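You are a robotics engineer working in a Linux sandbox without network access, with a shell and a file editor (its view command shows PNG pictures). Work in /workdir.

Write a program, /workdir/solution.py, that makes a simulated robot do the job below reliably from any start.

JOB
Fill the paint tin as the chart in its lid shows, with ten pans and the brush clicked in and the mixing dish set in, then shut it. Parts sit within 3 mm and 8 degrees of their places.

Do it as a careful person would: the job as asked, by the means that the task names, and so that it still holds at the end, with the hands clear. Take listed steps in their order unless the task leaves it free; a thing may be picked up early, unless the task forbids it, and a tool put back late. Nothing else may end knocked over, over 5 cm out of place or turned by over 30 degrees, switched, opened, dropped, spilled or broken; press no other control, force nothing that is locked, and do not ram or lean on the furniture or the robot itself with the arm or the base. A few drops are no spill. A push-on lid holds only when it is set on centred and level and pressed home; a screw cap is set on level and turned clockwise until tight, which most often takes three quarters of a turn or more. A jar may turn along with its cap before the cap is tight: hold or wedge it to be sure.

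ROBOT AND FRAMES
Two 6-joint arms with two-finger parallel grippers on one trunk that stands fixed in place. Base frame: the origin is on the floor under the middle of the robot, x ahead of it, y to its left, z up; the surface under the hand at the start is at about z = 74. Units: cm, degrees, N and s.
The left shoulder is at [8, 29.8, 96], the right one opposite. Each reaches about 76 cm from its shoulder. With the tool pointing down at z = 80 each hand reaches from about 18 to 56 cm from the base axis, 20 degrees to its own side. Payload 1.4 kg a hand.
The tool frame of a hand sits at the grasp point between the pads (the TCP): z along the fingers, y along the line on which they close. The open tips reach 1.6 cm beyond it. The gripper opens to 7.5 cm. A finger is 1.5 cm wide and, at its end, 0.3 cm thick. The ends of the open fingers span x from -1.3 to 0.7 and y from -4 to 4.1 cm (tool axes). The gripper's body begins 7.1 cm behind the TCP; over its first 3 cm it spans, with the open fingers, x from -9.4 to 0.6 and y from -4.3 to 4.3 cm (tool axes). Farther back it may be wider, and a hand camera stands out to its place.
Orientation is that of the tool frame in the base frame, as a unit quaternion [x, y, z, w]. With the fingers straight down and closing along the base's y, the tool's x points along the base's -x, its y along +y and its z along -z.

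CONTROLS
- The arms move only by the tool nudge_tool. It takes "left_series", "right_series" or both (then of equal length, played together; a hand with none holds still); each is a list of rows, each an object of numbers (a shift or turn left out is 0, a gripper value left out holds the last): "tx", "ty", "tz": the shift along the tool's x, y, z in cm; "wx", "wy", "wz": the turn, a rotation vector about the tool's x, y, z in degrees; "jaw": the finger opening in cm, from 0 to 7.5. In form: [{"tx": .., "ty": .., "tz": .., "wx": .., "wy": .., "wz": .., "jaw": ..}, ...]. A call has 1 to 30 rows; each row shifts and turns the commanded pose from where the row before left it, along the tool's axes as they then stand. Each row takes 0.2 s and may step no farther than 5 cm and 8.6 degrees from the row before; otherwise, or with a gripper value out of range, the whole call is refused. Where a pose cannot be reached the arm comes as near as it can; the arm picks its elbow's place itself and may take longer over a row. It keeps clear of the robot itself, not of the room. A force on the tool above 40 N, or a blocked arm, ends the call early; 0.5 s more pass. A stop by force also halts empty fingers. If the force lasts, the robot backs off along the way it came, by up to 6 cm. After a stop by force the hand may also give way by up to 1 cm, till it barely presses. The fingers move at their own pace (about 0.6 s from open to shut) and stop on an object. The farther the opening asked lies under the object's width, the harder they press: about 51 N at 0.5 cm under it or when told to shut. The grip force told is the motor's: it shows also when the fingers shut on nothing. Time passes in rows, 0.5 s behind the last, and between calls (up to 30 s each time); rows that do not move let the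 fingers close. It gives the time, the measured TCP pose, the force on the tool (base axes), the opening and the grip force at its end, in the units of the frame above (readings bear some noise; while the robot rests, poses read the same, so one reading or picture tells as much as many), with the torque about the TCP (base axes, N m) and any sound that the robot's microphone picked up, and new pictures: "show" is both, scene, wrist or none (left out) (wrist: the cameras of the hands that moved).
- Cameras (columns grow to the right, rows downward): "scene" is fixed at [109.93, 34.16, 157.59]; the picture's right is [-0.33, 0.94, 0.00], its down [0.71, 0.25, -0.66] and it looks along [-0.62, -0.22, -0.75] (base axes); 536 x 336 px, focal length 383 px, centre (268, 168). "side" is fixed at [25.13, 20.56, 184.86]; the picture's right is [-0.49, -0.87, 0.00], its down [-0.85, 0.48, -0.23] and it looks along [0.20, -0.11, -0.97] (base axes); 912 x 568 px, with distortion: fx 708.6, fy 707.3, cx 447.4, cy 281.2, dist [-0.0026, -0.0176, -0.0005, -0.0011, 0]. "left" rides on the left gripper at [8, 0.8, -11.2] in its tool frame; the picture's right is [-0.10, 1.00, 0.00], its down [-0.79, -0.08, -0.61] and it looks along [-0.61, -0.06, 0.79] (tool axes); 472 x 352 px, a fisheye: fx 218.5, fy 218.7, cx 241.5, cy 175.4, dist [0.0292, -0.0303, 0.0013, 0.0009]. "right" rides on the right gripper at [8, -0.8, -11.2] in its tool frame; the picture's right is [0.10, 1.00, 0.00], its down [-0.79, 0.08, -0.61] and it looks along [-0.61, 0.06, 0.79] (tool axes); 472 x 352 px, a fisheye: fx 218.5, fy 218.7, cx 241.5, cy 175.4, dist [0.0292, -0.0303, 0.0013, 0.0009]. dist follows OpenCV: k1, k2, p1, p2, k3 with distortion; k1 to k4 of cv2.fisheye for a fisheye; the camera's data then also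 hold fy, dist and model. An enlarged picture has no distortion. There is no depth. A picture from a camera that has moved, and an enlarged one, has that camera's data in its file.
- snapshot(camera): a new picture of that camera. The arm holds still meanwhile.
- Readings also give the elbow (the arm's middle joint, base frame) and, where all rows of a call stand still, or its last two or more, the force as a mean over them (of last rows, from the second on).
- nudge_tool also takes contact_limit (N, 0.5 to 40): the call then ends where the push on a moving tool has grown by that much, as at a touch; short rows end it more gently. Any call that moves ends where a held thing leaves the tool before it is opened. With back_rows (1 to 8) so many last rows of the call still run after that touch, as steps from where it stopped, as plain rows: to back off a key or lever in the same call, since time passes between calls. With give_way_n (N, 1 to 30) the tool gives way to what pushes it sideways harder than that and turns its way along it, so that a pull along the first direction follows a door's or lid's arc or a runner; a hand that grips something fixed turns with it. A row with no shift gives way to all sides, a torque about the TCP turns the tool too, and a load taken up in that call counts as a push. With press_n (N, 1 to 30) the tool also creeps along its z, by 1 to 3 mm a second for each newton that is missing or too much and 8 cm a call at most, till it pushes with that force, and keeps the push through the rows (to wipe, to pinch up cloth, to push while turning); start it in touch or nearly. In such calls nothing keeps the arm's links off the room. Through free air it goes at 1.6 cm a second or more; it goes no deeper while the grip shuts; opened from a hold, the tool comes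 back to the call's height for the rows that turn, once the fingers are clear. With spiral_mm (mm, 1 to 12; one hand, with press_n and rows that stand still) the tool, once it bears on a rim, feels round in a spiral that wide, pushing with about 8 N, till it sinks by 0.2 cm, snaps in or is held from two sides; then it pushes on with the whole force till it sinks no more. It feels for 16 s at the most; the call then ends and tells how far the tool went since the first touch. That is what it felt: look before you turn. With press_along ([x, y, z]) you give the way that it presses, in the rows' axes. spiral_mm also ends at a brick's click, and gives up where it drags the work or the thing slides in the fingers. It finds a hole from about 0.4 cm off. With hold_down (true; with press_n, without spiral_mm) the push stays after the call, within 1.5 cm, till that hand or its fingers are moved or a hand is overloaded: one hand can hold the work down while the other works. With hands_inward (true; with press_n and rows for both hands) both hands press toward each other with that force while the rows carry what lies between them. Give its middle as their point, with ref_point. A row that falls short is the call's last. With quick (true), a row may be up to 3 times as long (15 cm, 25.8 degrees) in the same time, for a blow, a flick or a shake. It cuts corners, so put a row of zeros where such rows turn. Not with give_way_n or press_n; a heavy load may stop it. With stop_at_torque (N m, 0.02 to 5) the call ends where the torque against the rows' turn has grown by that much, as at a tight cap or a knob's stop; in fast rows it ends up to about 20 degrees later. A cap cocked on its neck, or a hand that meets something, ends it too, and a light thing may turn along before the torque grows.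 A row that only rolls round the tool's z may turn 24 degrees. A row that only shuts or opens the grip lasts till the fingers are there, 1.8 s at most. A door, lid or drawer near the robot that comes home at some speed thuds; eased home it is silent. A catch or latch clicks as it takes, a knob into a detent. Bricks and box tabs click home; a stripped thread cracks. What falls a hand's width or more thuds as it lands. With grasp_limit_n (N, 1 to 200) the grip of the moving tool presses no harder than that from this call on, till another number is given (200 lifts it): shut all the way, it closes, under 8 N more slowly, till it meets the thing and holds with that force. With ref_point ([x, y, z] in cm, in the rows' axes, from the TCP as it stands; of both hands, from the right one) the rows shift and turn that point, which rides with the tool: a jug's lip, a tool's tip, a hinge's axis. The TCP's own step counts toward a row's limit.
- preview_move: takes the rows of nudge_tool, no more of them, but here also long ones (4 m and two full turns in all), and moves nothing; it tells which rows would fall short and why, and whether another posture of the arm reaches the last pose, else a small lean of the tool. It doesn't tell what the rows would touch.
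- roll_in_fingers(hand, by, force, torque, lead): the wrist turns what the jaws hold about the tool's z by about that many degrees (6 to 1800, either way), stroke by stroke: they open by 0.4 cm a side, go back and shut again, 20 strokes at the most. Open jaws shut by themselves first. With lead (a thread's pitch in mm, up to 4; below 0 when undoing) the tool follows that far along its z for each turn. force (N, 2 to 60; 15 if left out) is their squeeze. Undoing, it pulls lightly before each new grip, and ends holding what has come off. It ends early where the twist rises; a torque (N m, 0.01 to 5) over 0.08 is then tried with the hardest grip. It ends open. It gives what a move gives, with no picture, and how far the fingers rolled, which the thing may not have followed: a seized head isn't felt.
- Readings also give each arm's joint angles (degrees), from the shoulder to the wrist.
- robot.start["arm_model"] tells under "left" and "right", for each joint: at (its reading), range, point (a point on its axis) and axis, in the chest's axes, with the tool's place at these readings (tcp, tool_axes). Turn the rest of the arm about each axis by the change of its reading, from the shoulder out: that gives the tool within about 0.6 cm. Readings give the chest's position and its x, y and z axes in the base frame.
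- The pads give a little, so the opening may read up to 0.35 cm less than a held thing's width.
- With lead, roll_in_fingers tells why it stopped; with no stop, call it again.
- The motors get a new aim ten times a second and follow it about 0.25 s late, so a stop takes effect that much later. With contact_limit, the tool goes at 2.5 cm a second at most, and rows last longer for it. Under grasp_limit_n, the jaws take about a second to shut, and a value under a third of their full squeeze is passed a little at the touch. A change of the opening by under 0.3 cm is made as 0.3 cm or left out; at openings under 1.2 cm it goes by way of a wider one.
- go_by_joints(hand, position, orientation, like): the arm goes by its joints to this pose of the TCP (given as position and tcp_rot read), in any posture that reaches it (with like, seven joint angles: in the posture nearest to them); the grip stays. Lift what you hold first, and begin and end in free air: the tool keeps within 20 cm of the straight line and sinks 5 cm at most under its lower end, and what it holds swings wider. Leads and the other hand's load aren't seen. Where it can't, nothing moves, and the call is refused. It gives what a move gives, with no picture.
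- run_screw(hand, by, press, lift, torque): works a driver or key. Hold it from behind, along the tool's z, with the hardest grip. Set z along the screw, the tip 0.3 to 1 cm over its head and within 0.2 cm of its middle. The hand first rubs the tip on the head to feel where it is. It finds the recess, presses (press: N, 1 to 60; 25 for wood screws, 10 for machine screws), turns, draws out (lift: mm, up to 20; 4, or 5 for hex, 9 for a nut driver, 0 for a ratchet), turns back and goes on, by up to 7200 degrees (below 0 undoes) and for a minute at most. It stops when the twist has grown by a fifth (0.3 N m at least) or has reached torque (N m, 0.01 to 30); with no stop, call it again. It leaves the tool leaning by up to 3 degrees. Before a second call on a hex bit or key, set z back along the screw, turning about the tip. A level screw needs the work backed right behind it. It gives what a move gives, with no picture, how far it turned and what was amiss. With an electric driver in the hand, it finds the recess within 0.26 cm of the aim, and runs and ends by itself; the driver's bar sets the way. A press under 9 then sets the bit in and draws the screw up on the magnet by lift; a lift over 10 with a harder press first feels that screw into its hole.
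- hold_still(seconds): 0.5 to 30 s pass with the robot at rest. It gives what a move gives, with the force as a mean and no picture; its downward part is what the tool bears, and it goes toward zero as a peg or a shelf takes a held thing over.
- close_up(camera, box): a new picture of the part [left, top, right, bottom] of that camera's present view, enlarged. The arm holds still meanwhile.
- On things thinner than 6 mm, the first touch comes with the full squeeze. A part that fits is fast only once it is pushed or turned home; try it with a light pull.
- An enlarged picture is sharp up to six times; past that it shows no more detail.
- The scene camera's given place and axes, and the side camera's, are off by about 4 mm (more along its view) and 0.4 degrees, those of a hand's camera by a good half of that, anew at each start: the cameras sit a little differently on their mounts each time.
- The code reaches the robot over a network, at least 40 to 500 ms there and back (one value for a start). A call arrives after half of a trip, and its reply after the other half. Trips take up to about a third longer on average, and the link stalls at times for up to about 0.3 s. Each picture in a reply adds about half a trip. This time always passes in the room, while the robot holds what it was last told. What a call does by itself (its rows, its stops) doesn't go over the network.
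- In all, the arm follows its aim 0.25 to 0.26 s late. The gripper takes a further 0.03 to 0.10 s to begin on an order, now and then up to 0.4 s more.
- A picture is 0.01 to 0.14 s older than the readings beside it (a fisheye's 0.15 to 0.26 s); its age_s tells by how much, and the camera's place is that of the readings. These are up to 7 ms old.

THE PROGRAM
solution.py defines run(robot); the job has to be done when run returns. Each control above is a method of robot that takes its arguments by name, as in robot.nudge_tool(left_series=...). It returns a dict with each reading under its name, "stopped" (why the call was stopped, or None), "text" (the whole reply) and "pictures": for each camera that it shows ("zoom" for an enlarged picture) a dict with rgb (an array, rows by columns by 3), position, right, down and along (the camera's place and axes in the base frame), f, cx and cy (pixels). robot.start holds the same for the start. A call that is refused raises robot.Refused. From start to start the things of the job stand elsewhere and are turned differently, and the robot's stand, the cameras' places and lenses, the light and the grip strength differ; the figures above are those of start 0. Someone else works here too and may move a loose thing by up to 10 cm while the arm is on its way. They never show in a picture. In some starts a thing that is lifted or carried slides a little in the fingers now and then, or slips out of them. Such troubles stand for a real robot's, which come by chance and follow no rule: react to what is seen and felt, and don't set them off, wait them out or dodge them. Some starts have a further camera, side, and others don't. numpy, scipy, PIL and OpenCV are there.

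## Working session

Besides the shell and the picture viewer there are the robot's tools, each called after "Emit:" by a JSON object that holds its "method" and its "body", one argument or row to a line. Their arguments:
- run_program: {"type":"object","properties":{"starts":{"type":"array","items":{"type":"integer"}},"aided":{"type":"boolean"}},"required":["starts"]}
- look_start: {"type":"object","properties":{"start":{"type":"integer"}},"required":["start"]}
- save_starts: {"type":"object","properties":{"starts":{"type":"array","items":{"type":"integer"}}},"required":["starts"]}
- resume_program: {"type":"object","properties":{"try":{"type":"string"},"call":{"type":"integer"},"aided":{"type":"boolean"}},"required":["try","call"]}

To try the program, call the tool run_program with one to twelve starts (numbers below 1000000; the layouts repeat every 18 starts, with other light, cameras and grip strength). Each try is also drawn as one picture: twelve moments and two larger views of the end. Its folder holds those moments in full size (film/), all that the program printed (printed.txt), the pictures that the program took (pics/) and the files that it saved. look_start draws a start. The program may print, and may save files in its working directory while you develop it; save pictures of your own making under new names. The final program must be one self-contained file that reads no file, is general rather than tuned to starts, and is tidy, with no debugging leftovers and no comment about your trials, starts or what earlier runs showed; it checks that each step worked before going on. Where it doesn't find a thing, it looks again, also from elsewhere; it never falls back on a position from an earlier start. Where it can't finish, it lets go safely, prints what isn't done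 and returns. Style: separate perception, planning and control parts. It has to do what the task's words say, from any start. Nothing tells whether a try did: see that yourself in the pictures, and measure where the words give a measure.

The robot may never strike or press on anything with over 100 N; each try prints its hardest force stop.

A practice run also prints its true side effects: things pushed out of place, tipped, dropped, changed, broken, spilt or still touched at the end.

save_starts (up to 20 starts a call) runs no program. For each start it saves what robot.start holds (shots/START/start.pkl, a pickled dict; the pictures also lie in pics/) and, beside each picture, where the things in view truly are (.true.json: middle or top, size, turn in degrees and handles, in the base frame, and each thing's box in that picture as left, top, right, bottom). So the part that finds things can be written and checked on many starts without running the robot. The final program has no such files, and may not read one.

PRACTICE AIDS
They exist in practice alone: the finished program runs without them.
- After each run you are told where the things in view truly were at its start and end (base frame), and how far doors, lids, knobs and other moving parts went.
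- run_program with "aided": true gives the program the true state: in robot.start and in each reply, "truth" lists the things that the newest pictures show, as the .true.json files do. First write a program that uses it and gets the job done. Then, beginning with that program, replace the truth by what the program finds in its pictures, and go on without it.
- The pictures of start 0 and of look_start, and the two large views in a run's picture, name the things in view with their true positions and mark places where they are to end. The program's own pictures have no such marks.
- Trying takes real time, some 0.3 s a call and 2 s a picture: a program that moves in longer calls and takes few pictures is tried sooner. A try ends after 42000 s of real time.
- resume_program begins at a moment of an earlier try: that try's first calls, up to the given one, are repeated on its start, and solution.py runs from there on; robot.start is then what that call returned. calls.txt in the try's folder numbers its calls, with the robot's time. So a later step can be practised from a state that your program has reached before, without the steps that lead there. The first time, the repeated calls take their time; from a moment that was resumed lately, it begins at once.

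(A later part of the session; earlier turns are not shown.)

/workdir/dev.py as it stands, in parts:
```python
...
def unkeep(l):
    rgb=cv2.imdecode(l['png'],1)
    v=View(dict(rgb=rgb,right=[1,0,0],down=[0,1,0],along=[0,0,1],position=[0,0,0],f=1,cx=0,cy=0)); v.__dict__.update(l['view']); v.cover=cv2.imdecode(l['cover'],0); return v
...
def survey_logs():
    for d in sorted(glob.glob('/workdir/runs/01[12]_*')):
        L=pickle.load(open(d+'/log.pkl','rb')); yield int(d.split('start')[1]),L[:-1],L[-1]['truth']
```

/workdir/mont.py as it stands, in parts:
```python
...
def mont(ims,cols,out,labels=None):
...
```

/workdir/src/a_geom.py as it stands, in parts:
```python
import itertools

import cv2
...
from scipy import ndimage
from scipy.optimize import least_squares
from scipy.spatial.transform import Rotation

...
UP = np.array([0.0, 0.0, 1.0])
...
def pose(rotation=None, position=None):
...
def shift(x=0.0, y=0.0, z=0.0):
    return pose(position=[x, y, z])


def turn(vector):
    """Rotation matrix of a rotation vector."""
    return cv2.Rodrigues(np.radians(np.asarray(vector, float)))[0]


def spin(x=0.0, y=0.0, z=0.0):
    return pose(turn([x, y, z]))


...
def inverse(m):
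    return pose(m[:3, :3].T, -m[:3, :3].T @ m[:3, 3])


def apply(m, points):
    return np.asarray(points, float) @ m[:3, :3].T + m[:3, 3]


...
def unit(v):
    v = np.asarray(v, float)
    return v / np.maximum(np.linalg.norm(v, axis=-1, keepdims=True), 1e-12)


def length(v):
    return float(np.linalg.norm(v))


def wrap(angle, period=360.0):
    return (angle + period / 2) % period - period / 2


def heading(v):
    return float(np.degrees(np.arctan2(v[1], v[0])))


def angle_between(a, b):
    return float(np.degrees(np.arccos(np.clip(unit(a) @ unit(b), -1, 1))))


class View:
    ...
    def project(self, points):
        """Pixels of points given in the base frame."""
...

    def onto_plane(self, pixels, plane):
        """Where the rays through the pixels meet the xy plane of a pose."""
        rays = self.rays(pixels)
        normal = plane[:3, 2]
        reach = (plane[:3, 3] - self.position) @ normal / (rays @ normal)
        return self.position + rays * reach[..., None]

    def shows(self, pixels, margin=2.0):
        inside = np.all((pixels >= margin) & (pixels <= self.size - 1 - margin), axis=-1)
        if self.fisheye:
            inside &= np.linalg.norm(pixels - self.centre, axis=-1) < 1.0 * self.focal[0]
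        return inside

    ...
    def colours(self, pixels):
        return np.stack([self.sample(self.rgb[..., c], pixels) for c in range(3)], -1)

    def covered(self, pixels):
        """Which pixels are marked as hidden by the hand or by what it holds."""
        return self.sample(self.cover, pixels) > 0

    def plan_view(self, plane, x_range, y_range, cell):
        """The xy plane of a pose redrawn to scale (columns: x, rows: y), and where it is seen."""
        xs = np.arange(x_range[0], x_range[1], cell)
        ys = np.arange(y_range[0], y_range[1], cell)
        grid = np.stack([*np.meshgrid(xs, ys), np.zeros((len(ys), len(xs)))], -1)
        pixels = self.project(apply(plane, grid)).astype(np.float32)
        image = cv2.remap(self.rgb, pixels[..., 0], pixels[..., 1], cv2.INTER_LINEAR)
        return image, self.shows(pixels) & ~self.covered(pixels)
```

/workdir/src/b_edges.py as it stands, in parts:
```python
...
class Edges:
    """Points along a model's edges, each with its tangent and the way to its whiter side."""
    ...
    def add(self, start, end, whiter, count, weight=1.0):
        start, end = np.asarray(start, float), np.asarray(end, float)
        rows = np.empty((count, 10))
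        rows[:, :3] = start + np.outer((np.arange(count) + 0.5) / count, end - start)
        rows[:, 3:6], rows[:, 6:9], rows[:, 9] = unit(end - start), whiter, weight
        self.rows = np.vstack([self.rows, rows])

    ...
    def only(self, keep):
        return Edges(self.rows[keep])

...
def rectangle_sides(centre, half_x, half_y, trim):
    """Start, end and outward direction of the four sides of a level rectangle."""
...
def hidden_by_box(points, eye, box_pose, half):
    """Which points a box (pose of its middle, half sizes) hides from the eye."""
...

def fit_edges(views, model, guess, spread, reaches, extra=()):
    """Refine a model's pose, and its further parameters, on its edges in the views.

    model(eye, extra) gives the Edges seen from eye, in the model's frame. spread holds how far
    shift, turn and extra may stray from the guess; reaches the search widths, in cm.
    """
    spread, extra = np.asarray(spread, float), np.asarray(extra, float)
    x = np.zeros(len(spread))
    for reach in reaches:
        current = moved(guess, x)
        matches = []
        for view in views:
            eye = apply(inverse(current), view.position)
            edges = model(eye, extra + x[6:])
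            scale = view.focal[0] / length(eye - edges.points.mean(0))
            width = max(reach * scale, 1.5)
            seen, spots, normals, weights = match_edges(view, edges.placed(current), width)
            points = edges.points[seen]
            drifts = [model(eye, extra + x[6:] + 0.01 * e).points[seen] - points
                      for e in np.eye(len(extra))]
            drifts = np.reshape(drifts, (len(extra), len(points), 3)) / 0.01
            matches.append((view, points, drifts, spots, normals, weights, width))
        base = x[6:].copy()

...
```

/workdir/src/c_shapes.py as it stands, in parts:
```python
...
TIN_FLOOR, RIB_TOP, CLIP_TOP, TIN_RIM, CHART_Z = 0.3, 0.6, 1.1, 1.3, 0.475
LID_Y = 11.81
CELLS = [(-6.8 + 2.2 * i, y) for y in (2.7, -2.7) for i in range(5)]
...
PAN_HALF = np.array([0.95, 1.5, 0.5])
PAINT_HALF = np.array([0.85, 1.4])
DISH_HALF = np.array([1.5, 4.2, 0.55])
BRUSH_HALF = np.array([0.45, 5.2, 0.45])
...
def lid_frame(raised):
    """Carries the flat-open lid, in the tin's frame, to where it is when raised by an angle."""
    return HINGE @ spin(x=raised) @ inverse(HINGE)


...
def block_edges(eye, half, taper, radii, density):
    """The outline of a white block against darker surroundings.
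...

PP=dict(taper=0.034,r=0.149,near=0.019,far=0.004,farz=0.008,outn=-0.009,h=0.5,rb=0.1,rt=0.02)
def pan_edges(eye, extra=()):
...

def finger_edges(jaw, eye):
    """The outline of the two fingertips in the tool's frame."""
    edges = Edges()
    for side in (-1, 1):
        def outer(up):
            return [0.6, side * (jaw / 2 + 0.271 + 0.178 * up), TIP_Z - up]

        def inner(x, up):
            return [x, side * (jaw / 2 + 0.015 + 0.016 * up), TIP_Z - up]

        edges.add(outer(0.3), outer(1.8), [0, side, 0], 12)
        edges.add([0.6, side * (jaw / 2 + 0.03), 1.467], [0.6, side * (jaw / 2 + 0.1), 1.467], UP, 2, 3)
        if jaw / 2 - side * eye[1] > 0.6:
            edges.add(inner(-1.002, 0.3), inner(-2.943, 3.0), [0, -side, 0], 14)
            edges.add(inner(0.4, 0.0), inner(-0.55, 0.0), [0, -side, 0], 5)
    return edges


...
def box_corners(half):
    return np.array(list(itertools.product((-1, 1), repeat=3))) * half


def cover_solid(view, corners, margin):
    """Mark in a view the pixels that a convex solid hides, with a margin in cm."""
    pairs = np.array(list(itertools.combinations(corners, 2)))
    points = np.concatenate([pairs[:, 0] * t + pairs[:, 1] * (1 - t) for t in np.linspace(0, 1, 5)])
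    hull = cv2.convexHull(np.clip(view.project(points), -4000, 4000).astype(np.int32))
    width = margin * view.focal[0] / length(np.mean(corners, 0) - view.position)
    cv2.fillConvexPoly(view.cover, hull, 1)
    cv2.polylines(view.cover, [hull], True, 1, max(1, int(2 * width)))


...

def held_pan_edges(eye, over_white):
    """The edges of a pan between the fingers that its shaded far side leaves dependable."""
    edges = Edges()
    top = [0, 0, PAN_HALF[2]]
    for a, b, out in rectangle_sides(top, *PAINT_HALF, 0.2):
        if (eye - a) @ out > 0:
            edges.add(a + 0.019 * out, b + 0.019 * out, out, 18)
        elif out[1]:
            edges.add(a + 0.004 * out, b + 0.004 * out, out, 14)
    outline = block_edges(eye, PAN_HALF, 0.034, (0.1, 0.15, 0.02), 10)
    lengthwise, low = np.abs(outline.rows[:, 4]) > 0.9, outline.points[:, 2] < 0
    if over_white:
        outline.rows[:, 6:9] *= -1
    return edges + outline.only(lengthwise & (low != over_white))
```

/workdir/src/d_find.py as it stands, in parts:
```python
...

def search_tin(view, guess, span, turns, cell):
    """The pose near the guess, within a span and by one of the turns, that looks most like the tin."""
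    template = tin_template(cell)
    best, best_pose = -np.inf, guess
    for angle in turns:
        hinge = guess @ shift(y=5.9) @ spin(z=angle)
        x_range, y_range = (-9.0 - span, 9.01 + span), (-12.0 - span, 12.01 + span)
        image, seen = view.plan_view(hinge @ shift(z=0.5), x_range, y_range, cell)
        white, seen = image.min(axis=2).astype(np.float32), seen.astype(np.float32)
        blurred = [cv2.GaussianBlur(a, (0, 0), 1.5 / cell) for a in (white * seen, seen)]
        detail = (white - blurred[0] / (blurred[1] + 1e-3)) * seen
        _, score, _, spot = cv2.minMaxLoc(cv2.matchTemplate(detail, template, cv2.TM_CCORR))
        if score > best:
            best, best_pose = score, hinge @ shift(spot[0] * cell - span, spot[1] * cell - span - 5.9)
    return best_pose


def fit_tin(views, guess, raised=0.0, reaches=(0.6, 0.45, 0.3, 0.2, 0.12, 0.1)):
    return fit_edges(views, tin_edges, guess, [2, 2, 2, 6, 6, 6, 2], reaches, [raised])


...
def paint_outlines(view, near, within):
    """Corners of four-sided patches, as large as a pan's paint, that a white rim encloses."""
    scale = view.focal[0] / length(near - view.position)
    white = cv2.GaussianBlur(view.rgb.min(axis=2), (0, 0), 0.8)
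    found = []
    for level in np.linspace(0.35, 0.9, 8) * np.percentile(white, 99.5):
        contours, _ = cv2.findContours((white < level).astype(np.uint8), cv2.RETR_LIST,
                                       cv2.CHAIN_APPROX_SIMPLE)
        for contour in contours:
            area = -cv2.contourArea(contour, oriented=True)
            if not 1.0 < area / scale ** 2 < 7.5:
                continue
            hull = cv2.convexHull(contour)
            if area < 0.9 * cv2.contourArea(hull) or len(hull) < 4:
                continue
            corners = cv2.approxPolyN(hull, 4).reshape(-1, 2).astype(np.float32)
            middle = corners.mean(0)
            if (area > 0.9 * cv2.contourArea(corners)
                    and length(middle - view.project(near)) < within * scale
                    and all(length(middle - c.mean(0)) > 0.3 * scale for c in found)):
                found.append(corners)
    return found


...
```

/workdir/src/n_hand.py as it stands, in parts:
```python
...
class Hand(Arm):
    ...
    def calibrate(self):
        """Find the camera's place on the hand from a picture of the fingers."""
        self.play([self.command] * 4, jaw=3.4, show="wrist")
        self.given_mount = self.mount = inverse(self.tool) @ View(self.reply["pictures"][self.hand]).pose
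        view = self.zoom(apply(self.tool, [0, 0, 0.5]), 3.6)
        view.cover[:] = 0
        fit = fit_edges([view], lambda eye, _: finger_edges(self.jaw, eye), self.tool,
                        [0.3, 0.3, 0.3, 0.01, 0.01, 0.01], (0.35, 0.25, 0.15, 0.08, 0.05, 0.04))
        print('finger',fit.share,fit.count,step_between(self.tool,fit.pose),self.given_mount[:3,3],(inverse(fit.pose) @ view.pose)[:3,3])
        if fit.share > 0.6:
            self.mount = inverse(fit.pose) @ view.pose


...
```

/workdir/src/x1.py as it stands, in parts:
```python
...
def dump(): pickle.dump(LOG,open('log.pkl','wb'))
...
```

View /workdir/v/m.png

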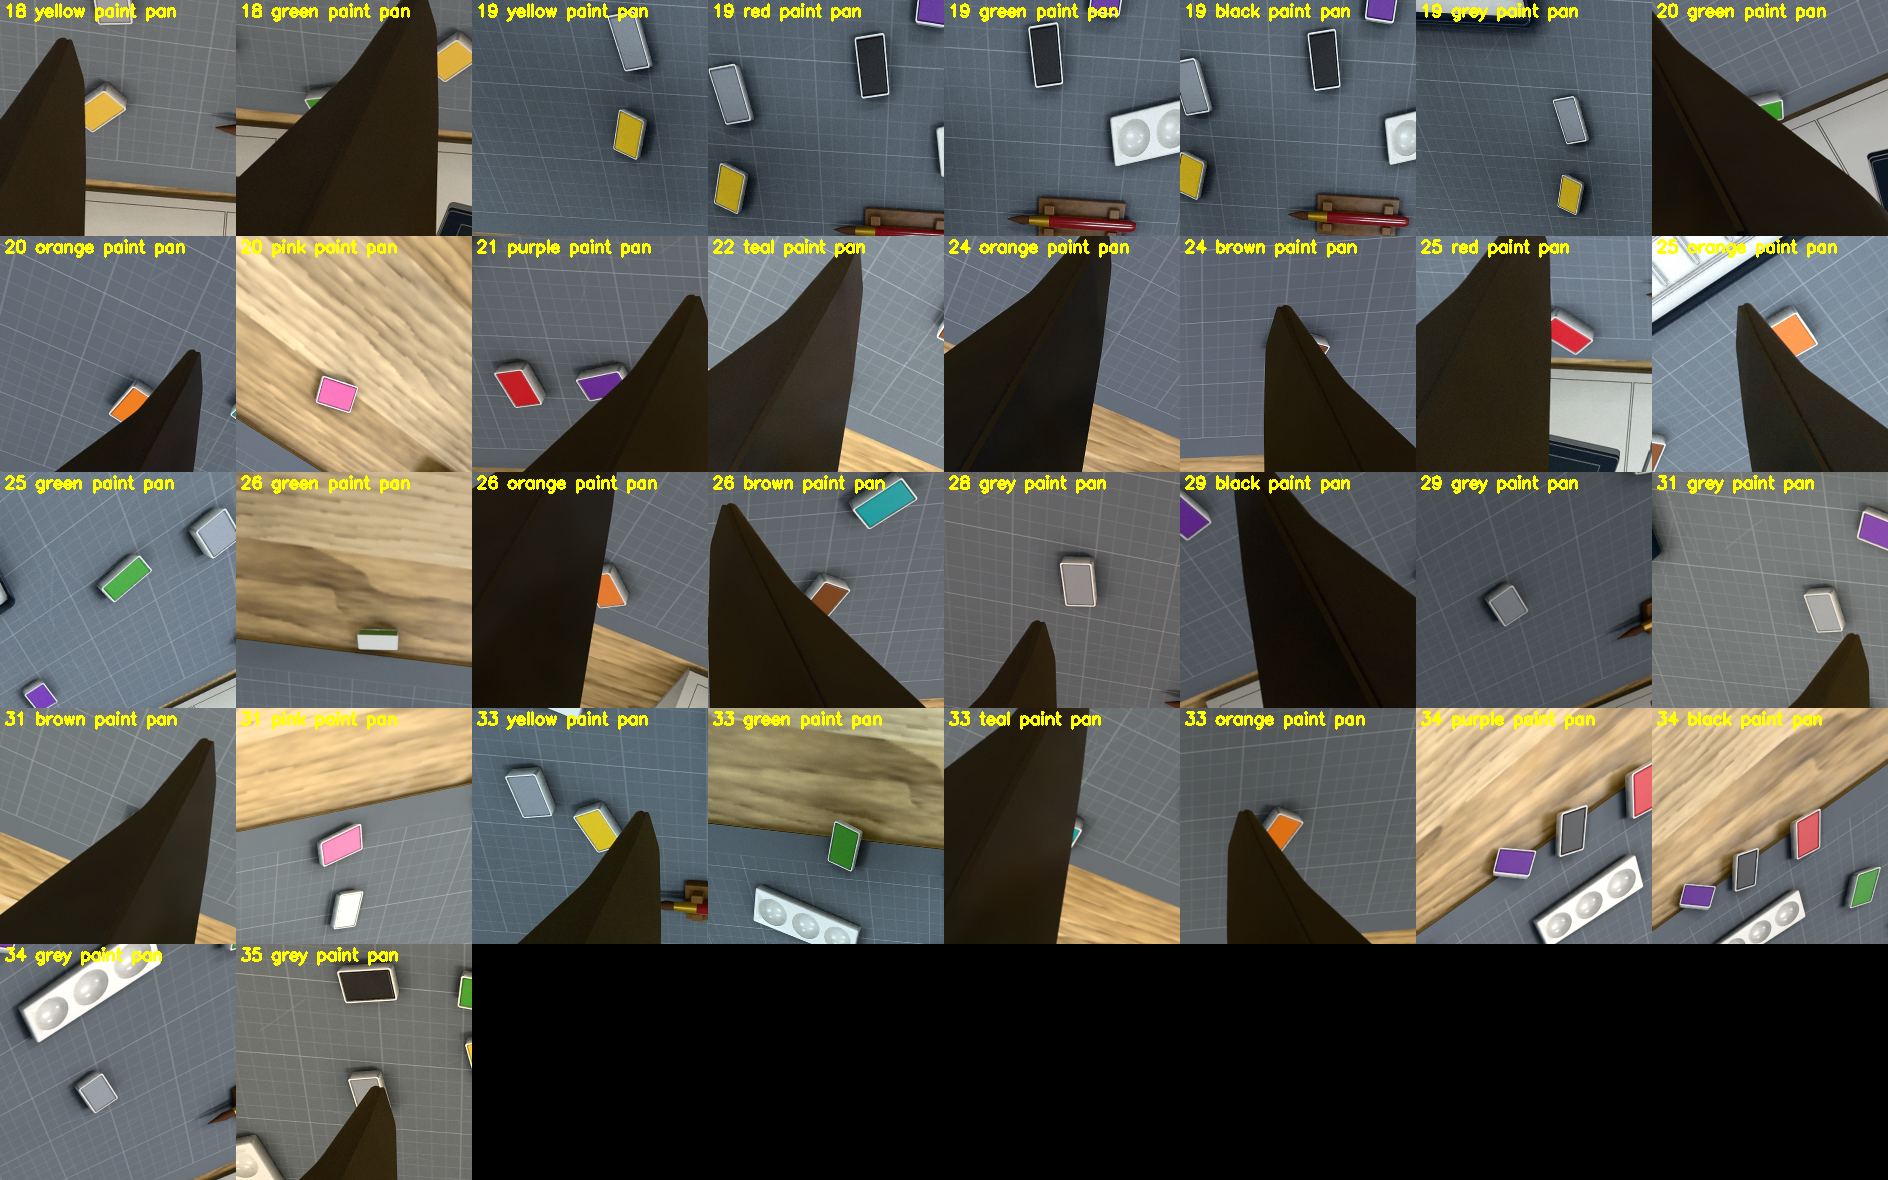

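```bash
cd /workdir && python3 - <<'E'
import re
s=open('src/a_geom.py').read()
s=s.replace("import itertools\n","import copy\nimport itertools\n").replace("from scipy.optimize import least_squares\n","from scipy.optimize import linear_sum_assignment\n")
s=s.replace('''    def onto_plane(self''','''    def scale_at(self, point):
        """Pixels per cm round a point."""
        ray = unit(point - self.position)
        across = unit(np.cross(ray, self.pose[:3, 1]))
        pixels = self.project(point + 0.01 * np.array([0 * ray, across, np.cross(ray, across)]))
        return float(np.sqrt(abs(np.linalg.det(pixels[1:] - pixels[0]))) / 0.01)

    def in_channel(self, image):
        """The same view, with another measure (0 to 1) in place of whiteness."""
        other = copy.copy(self)
        other.whiteness = np.clip(image, 0, 1).astype(np.float32)
        return other

    def onto_plane(self''')
s=s.replace('''    def plan_view(self''','''    def in_sight(self, points):
        pixels = self.project(points)
        ahead = (np.asarray(points) - self.position) @ self.pose[:3, 2] > 0
        return ahead & self.shows(pixels) & ~self.covered(pixels)

    def plan_view(self''')
open('src/a_geom.py','w').write(s)
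s=open('src/b_edges.py').read()
s=s.replace('''def fit_edges(views, model, guess, spread, reaches, extra=()):
    """Refine a model's pose, and its further parameters, on its edges in the views.

    model(eye, extra) gives the Edges seen from eye, in the model's frame. spread holds how far
    shift, turn and extra may stray from the guess; reaches the search widths, in cm.
''','''def fit_edges(sights, guess, spread, reaches, extra=()):
    """Refine a model's pose, and its further parameters, on its edges in pictures.

    sights pairs each view with a function of (eye, extra) that gives the Edges seen from eye, in
    the model's frame. spread holds how far shift, turn and extra may stray from the guess;
    reaches the search widths, in cm.
''').replace("for view in views:","for view, model in sights:").replace("scale = view.focal[0] / length(eye - edges.points.mean(0))\n            width = max(reach * scale, 1.5)","width = np.clip(reach * view.scale_at(apply(current, edges.points.mean(0))), 1.5, 60.0)")
s=re.sub(r"def hidden_by_box.*?\n\n\ndef search","def search",s,flags=re.S)
open('src/b_edges.py','w').write(s)
s=open('src/c_shapes.py').read()
a=s.index("PP=dict(");b=s.index("def finger_edges");c=s.index("def held_pan_edges")
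s=s[:a]+'''def top_edges(eye, half, count):
    """Where a block's bright top meets the darker sides that face the eye."""
    edges = Edges()
    for a, b, out in rectangle_sides([0, 0, half[2]], half[0] - 0.01, half[1] - 0.01, 0.25):
        if eye[2] > half[2] and (eye - a) @ out > 1.0:
            edges.add(a, b, -out, count, 0.5)
    return edges


def paint_edges(eye, far_side=True):
    """The border of a pan's paint against the bright rim."""
    edges = Edges()
    for a, b, out in rectangle_sides([0, 0, PAN_HALF[2]], *PAINT_HALF, 0.2):
        beyond = (eye - a) @ out
        if eye[2] > PAN_HALF[2] and (far_side or beyond > -5.0):
            offset = 0.019 * out if beyond > 0 else 0.004 * out + 0.008 * UP
            edges.add(a + offset, b + offset, out, 18 if out[0] else 12)
    return edges


def pan_outline(eye, extra=()):
    return block_edges(eye, PAN_HALF, 0.034, (0.1, 0.15, 0.02), 10)


def pan_edges(eye, extra=()):
    return pan_outline(eye) + paint_edges(eye) + top_edges(eye, PAN_HALF, 10)


def held_pan_edges(eye, extra=()):
    """The edges of a held pan that neither the fingers nor their shade spoil."""
    outline = pan_outline(eye)
    level, low = np.abs(outline.rows[:, 5]) < 0.5, outline.points[:, 2] < 0
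    facing = np.abs(outline.rows[:, 3:6] @ unit(eye)) < 0.35
    return paint_edges(eye, far_side=False) + outline.only(level & low & facing)


DP=dict(taper=.03,rb=.1,r=.15,rt=.08,hx=1.5,hy=4.2,hz=.55)
def dish_edges(eye, extra=()):
    return block_edges(eye, np.array([DP['hx'],DP['hy'],DP['hz']]), DP['taper'], (DP['rb'], DP['r'], DP['rt']), 7)


def cone_edges(eye, start, end, count):
    """The outline of a stretch of the brush, between two (place along it, radius) pairs."""
    edges = Edges()
    axis = np.array([0.0, 1.0, 0.0])
    toward = unit(eye * [1, 0, 1])
    across = np.cross(axis, toward)
    (y0, r0), (y1, r1) = start, end
    for sign in (-1, 1):
        edges.add(axis * (y0 + 0.15) + sign * r0 * across, axis * (y1 - 0.15) + sign * r1 * across,
                  -sign * across, count)
    return edges


def ring_edges(eye, place, radius, inward):
    """The middle of the ring round the brush at a place along it, as the eye sees it."""
    edges = Edges()
    axis = np.array([0.0, 1.0, 0.0])
    toward = unit(eye * [1, 0, 1])
    across = np.cross(axis, toward)
    middle = axis * place + 0.95 * radius * toward
    edges.add(middle - 0.5 * radius * across, middle + 0.5 * radius * across, inward * axis, 6, 2.0)
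    return edges


BP=dict(y0=-4.7,r0=.45,y1=1.8,r1=.39,y2=3.4,r2=.3,yb=-5.2,rb=.3)
def handle_edges(eye, extra=()):
    butt = ring_edges(eye, BP['yb'], BP['rb'] * (1 if eye[1] > -BRUSH_HALF[1] else -1), 1)
    return cone_edges(eye, (BP['y0'],BP['r0']), (BP['y1'],BP['r1']), 24) + ring_edges(eye, BP['y1'],BP['r1'], -1) + butt


def ferrule_edges(eye, extra=()):
    return cone_edges(eye, (BP['y1'],BP['r1']), (BP['y2'],BP['r2']), 8) + ring_edges(eye, BP['y2'],BP['r2'], -1)


'''+s[b:c].rstrip()+'\n'
s=s.replace("width = margin * view.focal[0] / length(np.mean(corners, 0) - view.position)","width = margin * view.scale_at(view.position + 12.0 * view.pose[:3, 2])")
open('src/c_shapes.py','w').write(s)
s=open('src/d_find.py').read()
s=s[:s.index("def fit_tin")]+'''def fit_tin(view, guess, raised=0.0, reaches=(0.6, 0.45, 0.3, 0.2, 0.12, 0.1)):
    return fit_edges([(view, tin_edges)], guess, [2, 2, 2, 6, 6, 6, 2], reaches, [raised])


def shows_tin(fit):
    return fit.share > 0.6 and fit.count > 80


def find_tin(view, guess, span, any_turn=False):
    """The fit of the open tin within a span of the guess, or None."""
    if any_turn:
        guess, span = search_tin(view, guess, span, np.arange(0, 360, 8), 0.5), 1.5
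    fit = fit_tin(view, search_tin(view, guess, span, (-8, -4, 0, 4, 8), 0.25))
    return fit if shows_tin(fit) else None
'''
open('src/d_find.py','w').write(s)
s=open('src/n_hand.py').read()
s=s.replace("fit_edges([view], lambda eye, _: finger_edges(self.jaw, eye), self.tool,","fit_edges([(view, lambda eye, _: finger_edges(self.jaw, eye))], self.tool,")
open('src/n_hand.py','w').write(s)
E
cat > src/e_parts.py <<'E'
# =============================================================================
# Perception: finding the parts and telling their colours
# =============================================================================

# Each paint's colour as a share of the white beside it.
PAINTS = {"yellow": (1.0, 0.85, 0.14), "orange": (1.0, 0.55, 0.14), "red": (0.86, 0.12, 0.17),
          "pink": (0.98, 0.46, 0.73), "purple": (0.5, 0.23, 0.71), "blue": (0.18, 0.36, 0.8),
          "teal": (0.08, 0.69, 0.72), "green": (0.26, 0.66, 0.15), "brown": (0.54, 0.3, 0.12),
          "black": (0.13, 0.13, 0.14), "grey": (0.62, 0.65, 0.68), "white": (1.0, 1.0, 0.98)}
GLARES = np.linspace(0.0, 0.4, 9)


class Part:
    """A part as last seen. A pan whose paint is not in sight has the name "blank"."""

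    def __init__(self, name, part_pose, share=1.0):
        self.name, self.pose, self.share = name, part_pose, share

    @property
    def position(self):
        return self.pose[:3, 3]

    @property
    def half(self):
        return half_size(self.name)


def half_size(name):
    return {"dish": DISH_HALF, "brush": BRUSH_HALF}.get(name, PAN_HALF)


def colour_costs(colour):
    """How badly each paint explains a colour, allowing for shade and for glare."""
    costs = []
    for paint in PAINTS.values():
        options = (np.array(paint) ** 2 + GLARES[:, None] ** 2) ** 0.5
        gains = options @ colour / np.sum(options ** 2, 1)
        misses = np.linalg.norm(options * gains[:, None] - colour, axis=1)
        costs.append(np.min((misses / 0.07) ** 2 + (np.log(gains + 1e-3) / 0.17) ** 2 + (GLARES / 0.25) ** 2))
    return np.array(costs)


def face_points(half_x, half_y, z):
    x, y = np.meshgrid(np.linspace(-half_x, half_x, 5), np.linspace(-half_y, half_y, 7))
    return np.column_stack([x.ravel(), y.ravel(), np.full(x.size, z)])


def paint_name(view, pan):
    """The name of the paint in a pan at this pose."""
    paint = np.median(view.colours(view.project(apply(pan, face_points(0.55, 1.1, 0.47)))), 0)
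    rim = np.concatenate([np.linspace(a, b, 8) for a, b, _ in rectangle_sides([0, 0, 0.5], 0.9, 1.45, 0.2)])
    white = view.colours(view.project(apply(pan, rim)))
    white = white[np.argsort(white.sum(1))[len(white) // 2:]].mean(0)
    return list(PAINTS)[int(np.argmin(colour_costs(paint / np.maximum(white, 1.0))))]


def read_chart(view, tin, raised):
    """The paint that the chart shows for each of CELLS; None if it is not all in sight."""
    costs = []
    for x, y in CELLS:
        patch = tin @ lid_frame(raised) @ shift(x, LID_Y + y, CHART_Z)
        inside = apply(patch, face_points(0.55, 1.2, 0.0))
        beside = apply(patch @ shift(y=np.sign(y) * 2.05), face_points(0.6, 0.05, 0.0))
        seen = view.in_sight(inside), view.in_sight(beside)
        if min(seen[0].mean(), seen[1].mean()) < 0.4:
            return None
        colour, white = (np.median(view.colours(view.project(points[keep])), 0)
                         for points, keep in zip((inside, beside), seen))
        costs.append(colour_costs(colour / np.maximum(white, 1.0)))
    cells, paints = linear_sum_assignment(costs)
    return [list(PAINTS)[i] for i in paints] if np.array(costs)[cells, paints].max() < 25 else None


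def paint_outlines(view, scale):
    """Corners of four-sided patches, as large as a pan's paint, that a white rim encloses."""
    white = cv2.GaussianBlur(view.rgb.min(axis=2), (0, 0), 0.7).astype(np.float32)
    size = int(0.8 * scale) | 1
    white /= cv2.blur(cv2.dilate(white, np.ones((size, size))), (size, size)) + 1.0
    rgb = cv2.GaussianBlur(view.rgb, (0, 0), 0.7).astype(np.float32)
    greyness = rgb.min(axis=2) / (rgb.max(axis=2) + 15.0)
    masks = [white < level for level in (0.35, 0.45, 0.55, 0.65, 0.73, 0.8, 0.87)]
    masks += [greyness < level for level in (0.35, 0.5, 0.65)]
    found = []
    for mask in masks:
        for contour in cv2.findContours(mask.astype(np.uint8), cv2.RETR_LIST, cv2.CHAIN_APPROX_SIMPLE)[0]:
            area = -cv2.contourArea(contour, oriented=True)
            if not 0.6 < area / scale ** 2 < 9.0:
                continue
            hull = cv2.convexHull(contour)
            if area < 0.88 * cv2.contourArea(hull) or len(hull) < 4:
                continue
            corners = cv2.approxPolyN(hull, 4).reshape(-1, 2).astype(np.float32)
            if (area > 0.88 * cv2.contourArea(corners) and view.shows(corners).all()
                    and all(length(corners.mean(0) - c.mean(0)) > 0.1 * scale for c in found)):
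                found.append(corners)
    return found


def poses_from_outline(view, corners):
    """The poses of a pan that put its paint's corners at these pixels."""
    rays = view.rays(corners)
    ahead = unit(rays.mean(0))
    across = unit(np.cross(view.pose[:3, 1], ahead))
    camera = pose(np.column_stack([across, np.cross(ahead, across), ahead]), view.position)
    rays = rays @ camera[:3, :3]
    flat = rays[:, :2] / rays[:, 2:]
    if cv2.contourArea(flat.astype(np.float32), oriented=True) > 0:
        flat = flat[::-1]
    model = np.array([[1, 1, 0], [-1, 1, 0], [-1, -1, 0], [1, -1, 0]]) * np.r_[PAINT_HALF, 0]
    poses = []
    for first in (0, 1):
        _, turns, shifts, _ = cv2.solvePnPGeneric(model, np.roll(flat, first, 0), np.eye(3), None,
                                                  flags=cv2.SOLVEPNP_IPPE)
        poses += [camera @ pose(cv2.Rodrigues(r)[0], t.ravel()) @ shift(z=-PAN_HALF[2])
                  for r, t in zip(turns, shifts) if np.isfinite(r).all()]
    return poses


def fit_block(view, model, guess, reaches=(0.15, 0.1, 0.06, 0.04, 0.03)):
    return fit_edges([(view, model)], guess, [1, 1, 1, 15, 15, 15], reaches)


def at_height(view, part_pose, height):
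    """Whether a part's distance suits a part that lies at about this height."""
    return abs(part_pose[2, 3] - height) < 1.0 + 0.09 * length(part_pose[:3, 3] - view.position)


def find_pans(view, near):
    """The pans whose paint shows in an enlarged picture of the surroundings of a point."""
    parts = []
    for corners in paint_outlines(view, view.scale_at(near)):
        fits = [fit_block(view, pan_edges, guess) for guess in poses_from_outline(view, corners)
                if abs(guess[2, 3] - near[2]) < 0.25 * length(near - view.position)]
        parts += [Part(paint_name(view, fit.pose), fit.pose, fit.share + 0.1 * (fit.pose[2, 2] - 1))
                  for fit in fits if fit.count > 60 and at_height(view, fit.pose, near[2])]
    return best_apart([part for part in parts if part.share > 0.55])


def best_apart(parts):
    """Of parts that claim the same place, the ones that fit best."""
    kept = []
    for part in sorted(parts, key=lambda part: -part.share):
        if all(length((part.position - other.position)[:2]) > 1.4 for other in kept):
            kept.append(part)
    return kept


def patches(view, mask, height, least):
    """Middle, yaw of the short side and sizes of the patches of a mask, laid on a level plane."""
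    found = []
    for contour in cv2.findContours(mask.astype(np.uint8), cv2.RETR_EXTERNAL, cv2.CHAIN_APPROX_SIMPLE)[0]:
        points = view.onto_plane(contour[:, 0], shift(z=height))[:, :2].astype(np.float32)
        if len(points) > 3 and cv2.contourArea(points) > least:
            middle, (a, b), yaw = cv2.minAreaRect(points)
            found.append((np.r_[middle, height], yaw if a < b else yaw + 90, min(a, b), max(a, b)))
    return found


def white_patches(view, near):
    white = cv2.GaussianBlur(view.rgb.min(axis=2), (0, 0), 1.5).astype(np.float32)
    ground, top = np.median(white[view.cover == 0]), np.percentile(white, 99.8)
    masks = [cv2.morphologyEx((white > ground + level * (top - ground)).astype(np.uint8), cv2.MORPH_OPEN,
                              np.ones((5, 5))) for level in (0.3, 0.6)]
    return [patch for mask in masks for patch in patches(view, mask, near[2] + 0.3, 1.2)]


COARSE = (0.7, 0.5, 0.35, 0.2, 0.1, 0.06, 0.04)


def find_blocks(view, near, known):
    """The dish, and pans whose paint does not show, among the white patches of a picture."""
    parts = []
    for middle, yaw, short, long in white_patches(view, near):
        if any(length((middle - part.position)[:2]) < 1.4 for part in known):
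            continue
        flat = pose(turn([0, 0, yaw]), middle - 0.3 * UP)
        if 7.0 < long < 11.0 and 2.0 < short < 5.0:
            fit = fit_block(view, dish_edges, flat, COARSE)
            if fit.share > 0.6 and fit.count > 50 and at_height(view, fit.pose, near[2]):
                parts.append(Part("dish", fit.pose, fit.share))
        elif long < 5.0:
            for lie in (spin(), spin(y=90), spin(y=-90), spin(x=90), spin(x=90, z=0) @ spin(y=90)):
                guess = flat @ lie
                model = pan_outline if lie[2, 2] > 0.5 else pan_edges
                fit = fit_edges([(view, model)], guess, [0.7, 0.7, 0.7, 6, 6, 6], COARSE[1:])
                if fit.share > 0.6 and fit.count > 25 and at_height(view, fit.pose, near[2]):
                    painted = model is pan_edges and apply(inverse(fit.pose), view.position)[2] > 2.0
                    parts.append(Part(paint_name(view, fit.pose) if painted else "blank", fit.pose, fit.share))
    return best_apart(parts)


def brush_sights(view):
    """The view measured by the handle's red and by the ferrule's gold, each with its edges."""
    r, g, b = np.moveaxis(view.rgb.astype(np.float32), 2, 0)
    red = (r - 2.2 * g + 0.8 * np.minimum(b, g)) / (r + 20)
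    gold = (g - 0.5 * r - 0.8 * b) / (g + 30)
    return [(view.in_channel(red / 0.6), handle_edges), (view.in_channel(gold / 0.25 + 0.3), ferrule_edges)]


def find_brush(view, near):
    """The brush, as a list of one or none."""
    sights = brush_sights(view)
    size = int(0.35 * view.scale_at(near)) | 1
    red = cv2.morphologyEx((sights[0][0].whiteness > 0.5).astype(np.uint8), cv2.MORPH_CLOSE, np.ones((size, size)))
    parts = []
    for middle, yaw, short, long in patches(view, red, near[2] + 0.4, 2.0):
        if 5.0 < long < 9.0 and short < 1.8:
            for flip in (0, 180):
                guess = pose(turn([0, 0, yaw + flip]), middle) @ shift(y=1.7)
                fit = fit_edges(sights, guess, [1, 1, 1, 4, 0.01, 8], COARSE[1:])
                parts.append(Part("brush", fit.pose, fit.share))
    return [max(parts, key=lambda part: part.share)] if any(part.share > 0.55 for part in parts) else []


def find_parts(view, near):
    """All the parts in an enlarged picture of the surroundings of a point."""
    pans = find_pans(view, near)
    return pans + find_blocks(view, near, pans) + find_brush(view, near)
E
cat > t12.py <<'E'
from dev import *
import time
miss=[];err={};wrong=[];items={'dish':[],'brush':[]}
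t0=time.time()
short=lambda n:{'mixing':'dish','pocket':'brush'}.get(n.split()[0],n.split()[0])
for s,L,tr in survey_logs():
    T={short(k):t for k,t in tr.items() if 'pan' in k or 'dish' in k or 'pocket' in k}
    for l in L:
        if l['tag']=='zoom' and 'tin' not in l['name'].split():
            n=short(l['name']); v=unkeep(l); c=np.array(T[n]['centre']); ps=find_parts(v,np.r_[c[:2],75.3])
            for p in ps:
                t=T.get('white' if p.name=='blank' else p.name)
                if t is None or length(p.position-t['centre'])>4.5: wrong.append((s,p.name,round(p.share,2),p.position.round(1).tolist(),min(T,key=lambda k:length(p.position-T[k]['centre'])))); continue
                k=p.name if p.name in('dish','brush','blank') else 'pan'
                if k in items: items[k].append((v,p.pose,p.share))
                err.setdefault(k,[]).append(np.r_[p.position-t['centre'],wrap(heading(p.pose[:3,int(k=='brush')])-t['yaw'],180*(1+(k=='brush'))),angle_between(p.pose[:3,2],UP)-t.get('tilt',0),p.share])
            box=apply(pose(turn([0,0,T[n]['yaw']+90*(n=='brush')]),c),box_corners(half_size(n)+.9))
            if not any(p.name==n or (n=='white' and p.name=='blank') for p in ps) and v.in_sight(box).all(): miss.append((s,n,v.rgb))
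print(time.time()-t0,[m[:2] for m in miss],'\nWRONG',wrong)
for k,e in err.items(): print(k,len(e),'\n',np.percentile(e,[0,5,50,95,100],axis=0))
pickle.dump({k:[(dict(v.__dict__),T,s) for v,T,s in i] for k,i in items.items()},open('v/items.pkl','wb'))
mont([m[2][::2,::2,::-1] for m in miss],8,'v/m.png',[f'{m[0]} {m[1]}' for m in miss])
E
python3 t12.py
```

```text
Traceback (most recent call last):
  File "/workdir/t12.py", line 10, in <module>
    n=short(l['name']); v=unkeep(l); c=np.array(T[n]['centre']); ps=find_parts(v,np.r_[c[:2],75.3])
                                                ~^^^
KeyError: 'paint'
```

```bash
cd /workdir; ls; wc -l src/*.py *.py
```

```text
build.py
calib.py
dev.py
e.py
mont.py
pics
runs
shots
solution.py
src
start0
t1.py
t10.py
t11.py
t12.py
t2.py
t3.py
t4.py
t5.py
t6.py
t7.py
t8.py
t9.py
truth.py
v
   193 src/a_geom.py
   142 src/b_edges.py
   204 src/c_shapes.py
    48 src/d_find.py
   218 src/e_parts.py
    61 src/h_kin.py
    69 src/m_arm.py
    47 src/n_hand.py
    41 src/x0.py
     8 src/x1.py
     4 build.py
    27 calib.py
    41 dev.py
    21 e.py
    13 mont.py
   802 solution.py
    10 t1.py
     9 t10.py
     9 t11.py
    22 t12.py
     9 t2.py
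   100 t3.py
    21 t4.py
    42 t5.py
     9 t6.py
    17 t7.py
    28 t8.py
     8 t9.py
     7 truth.py
  2230 total
```

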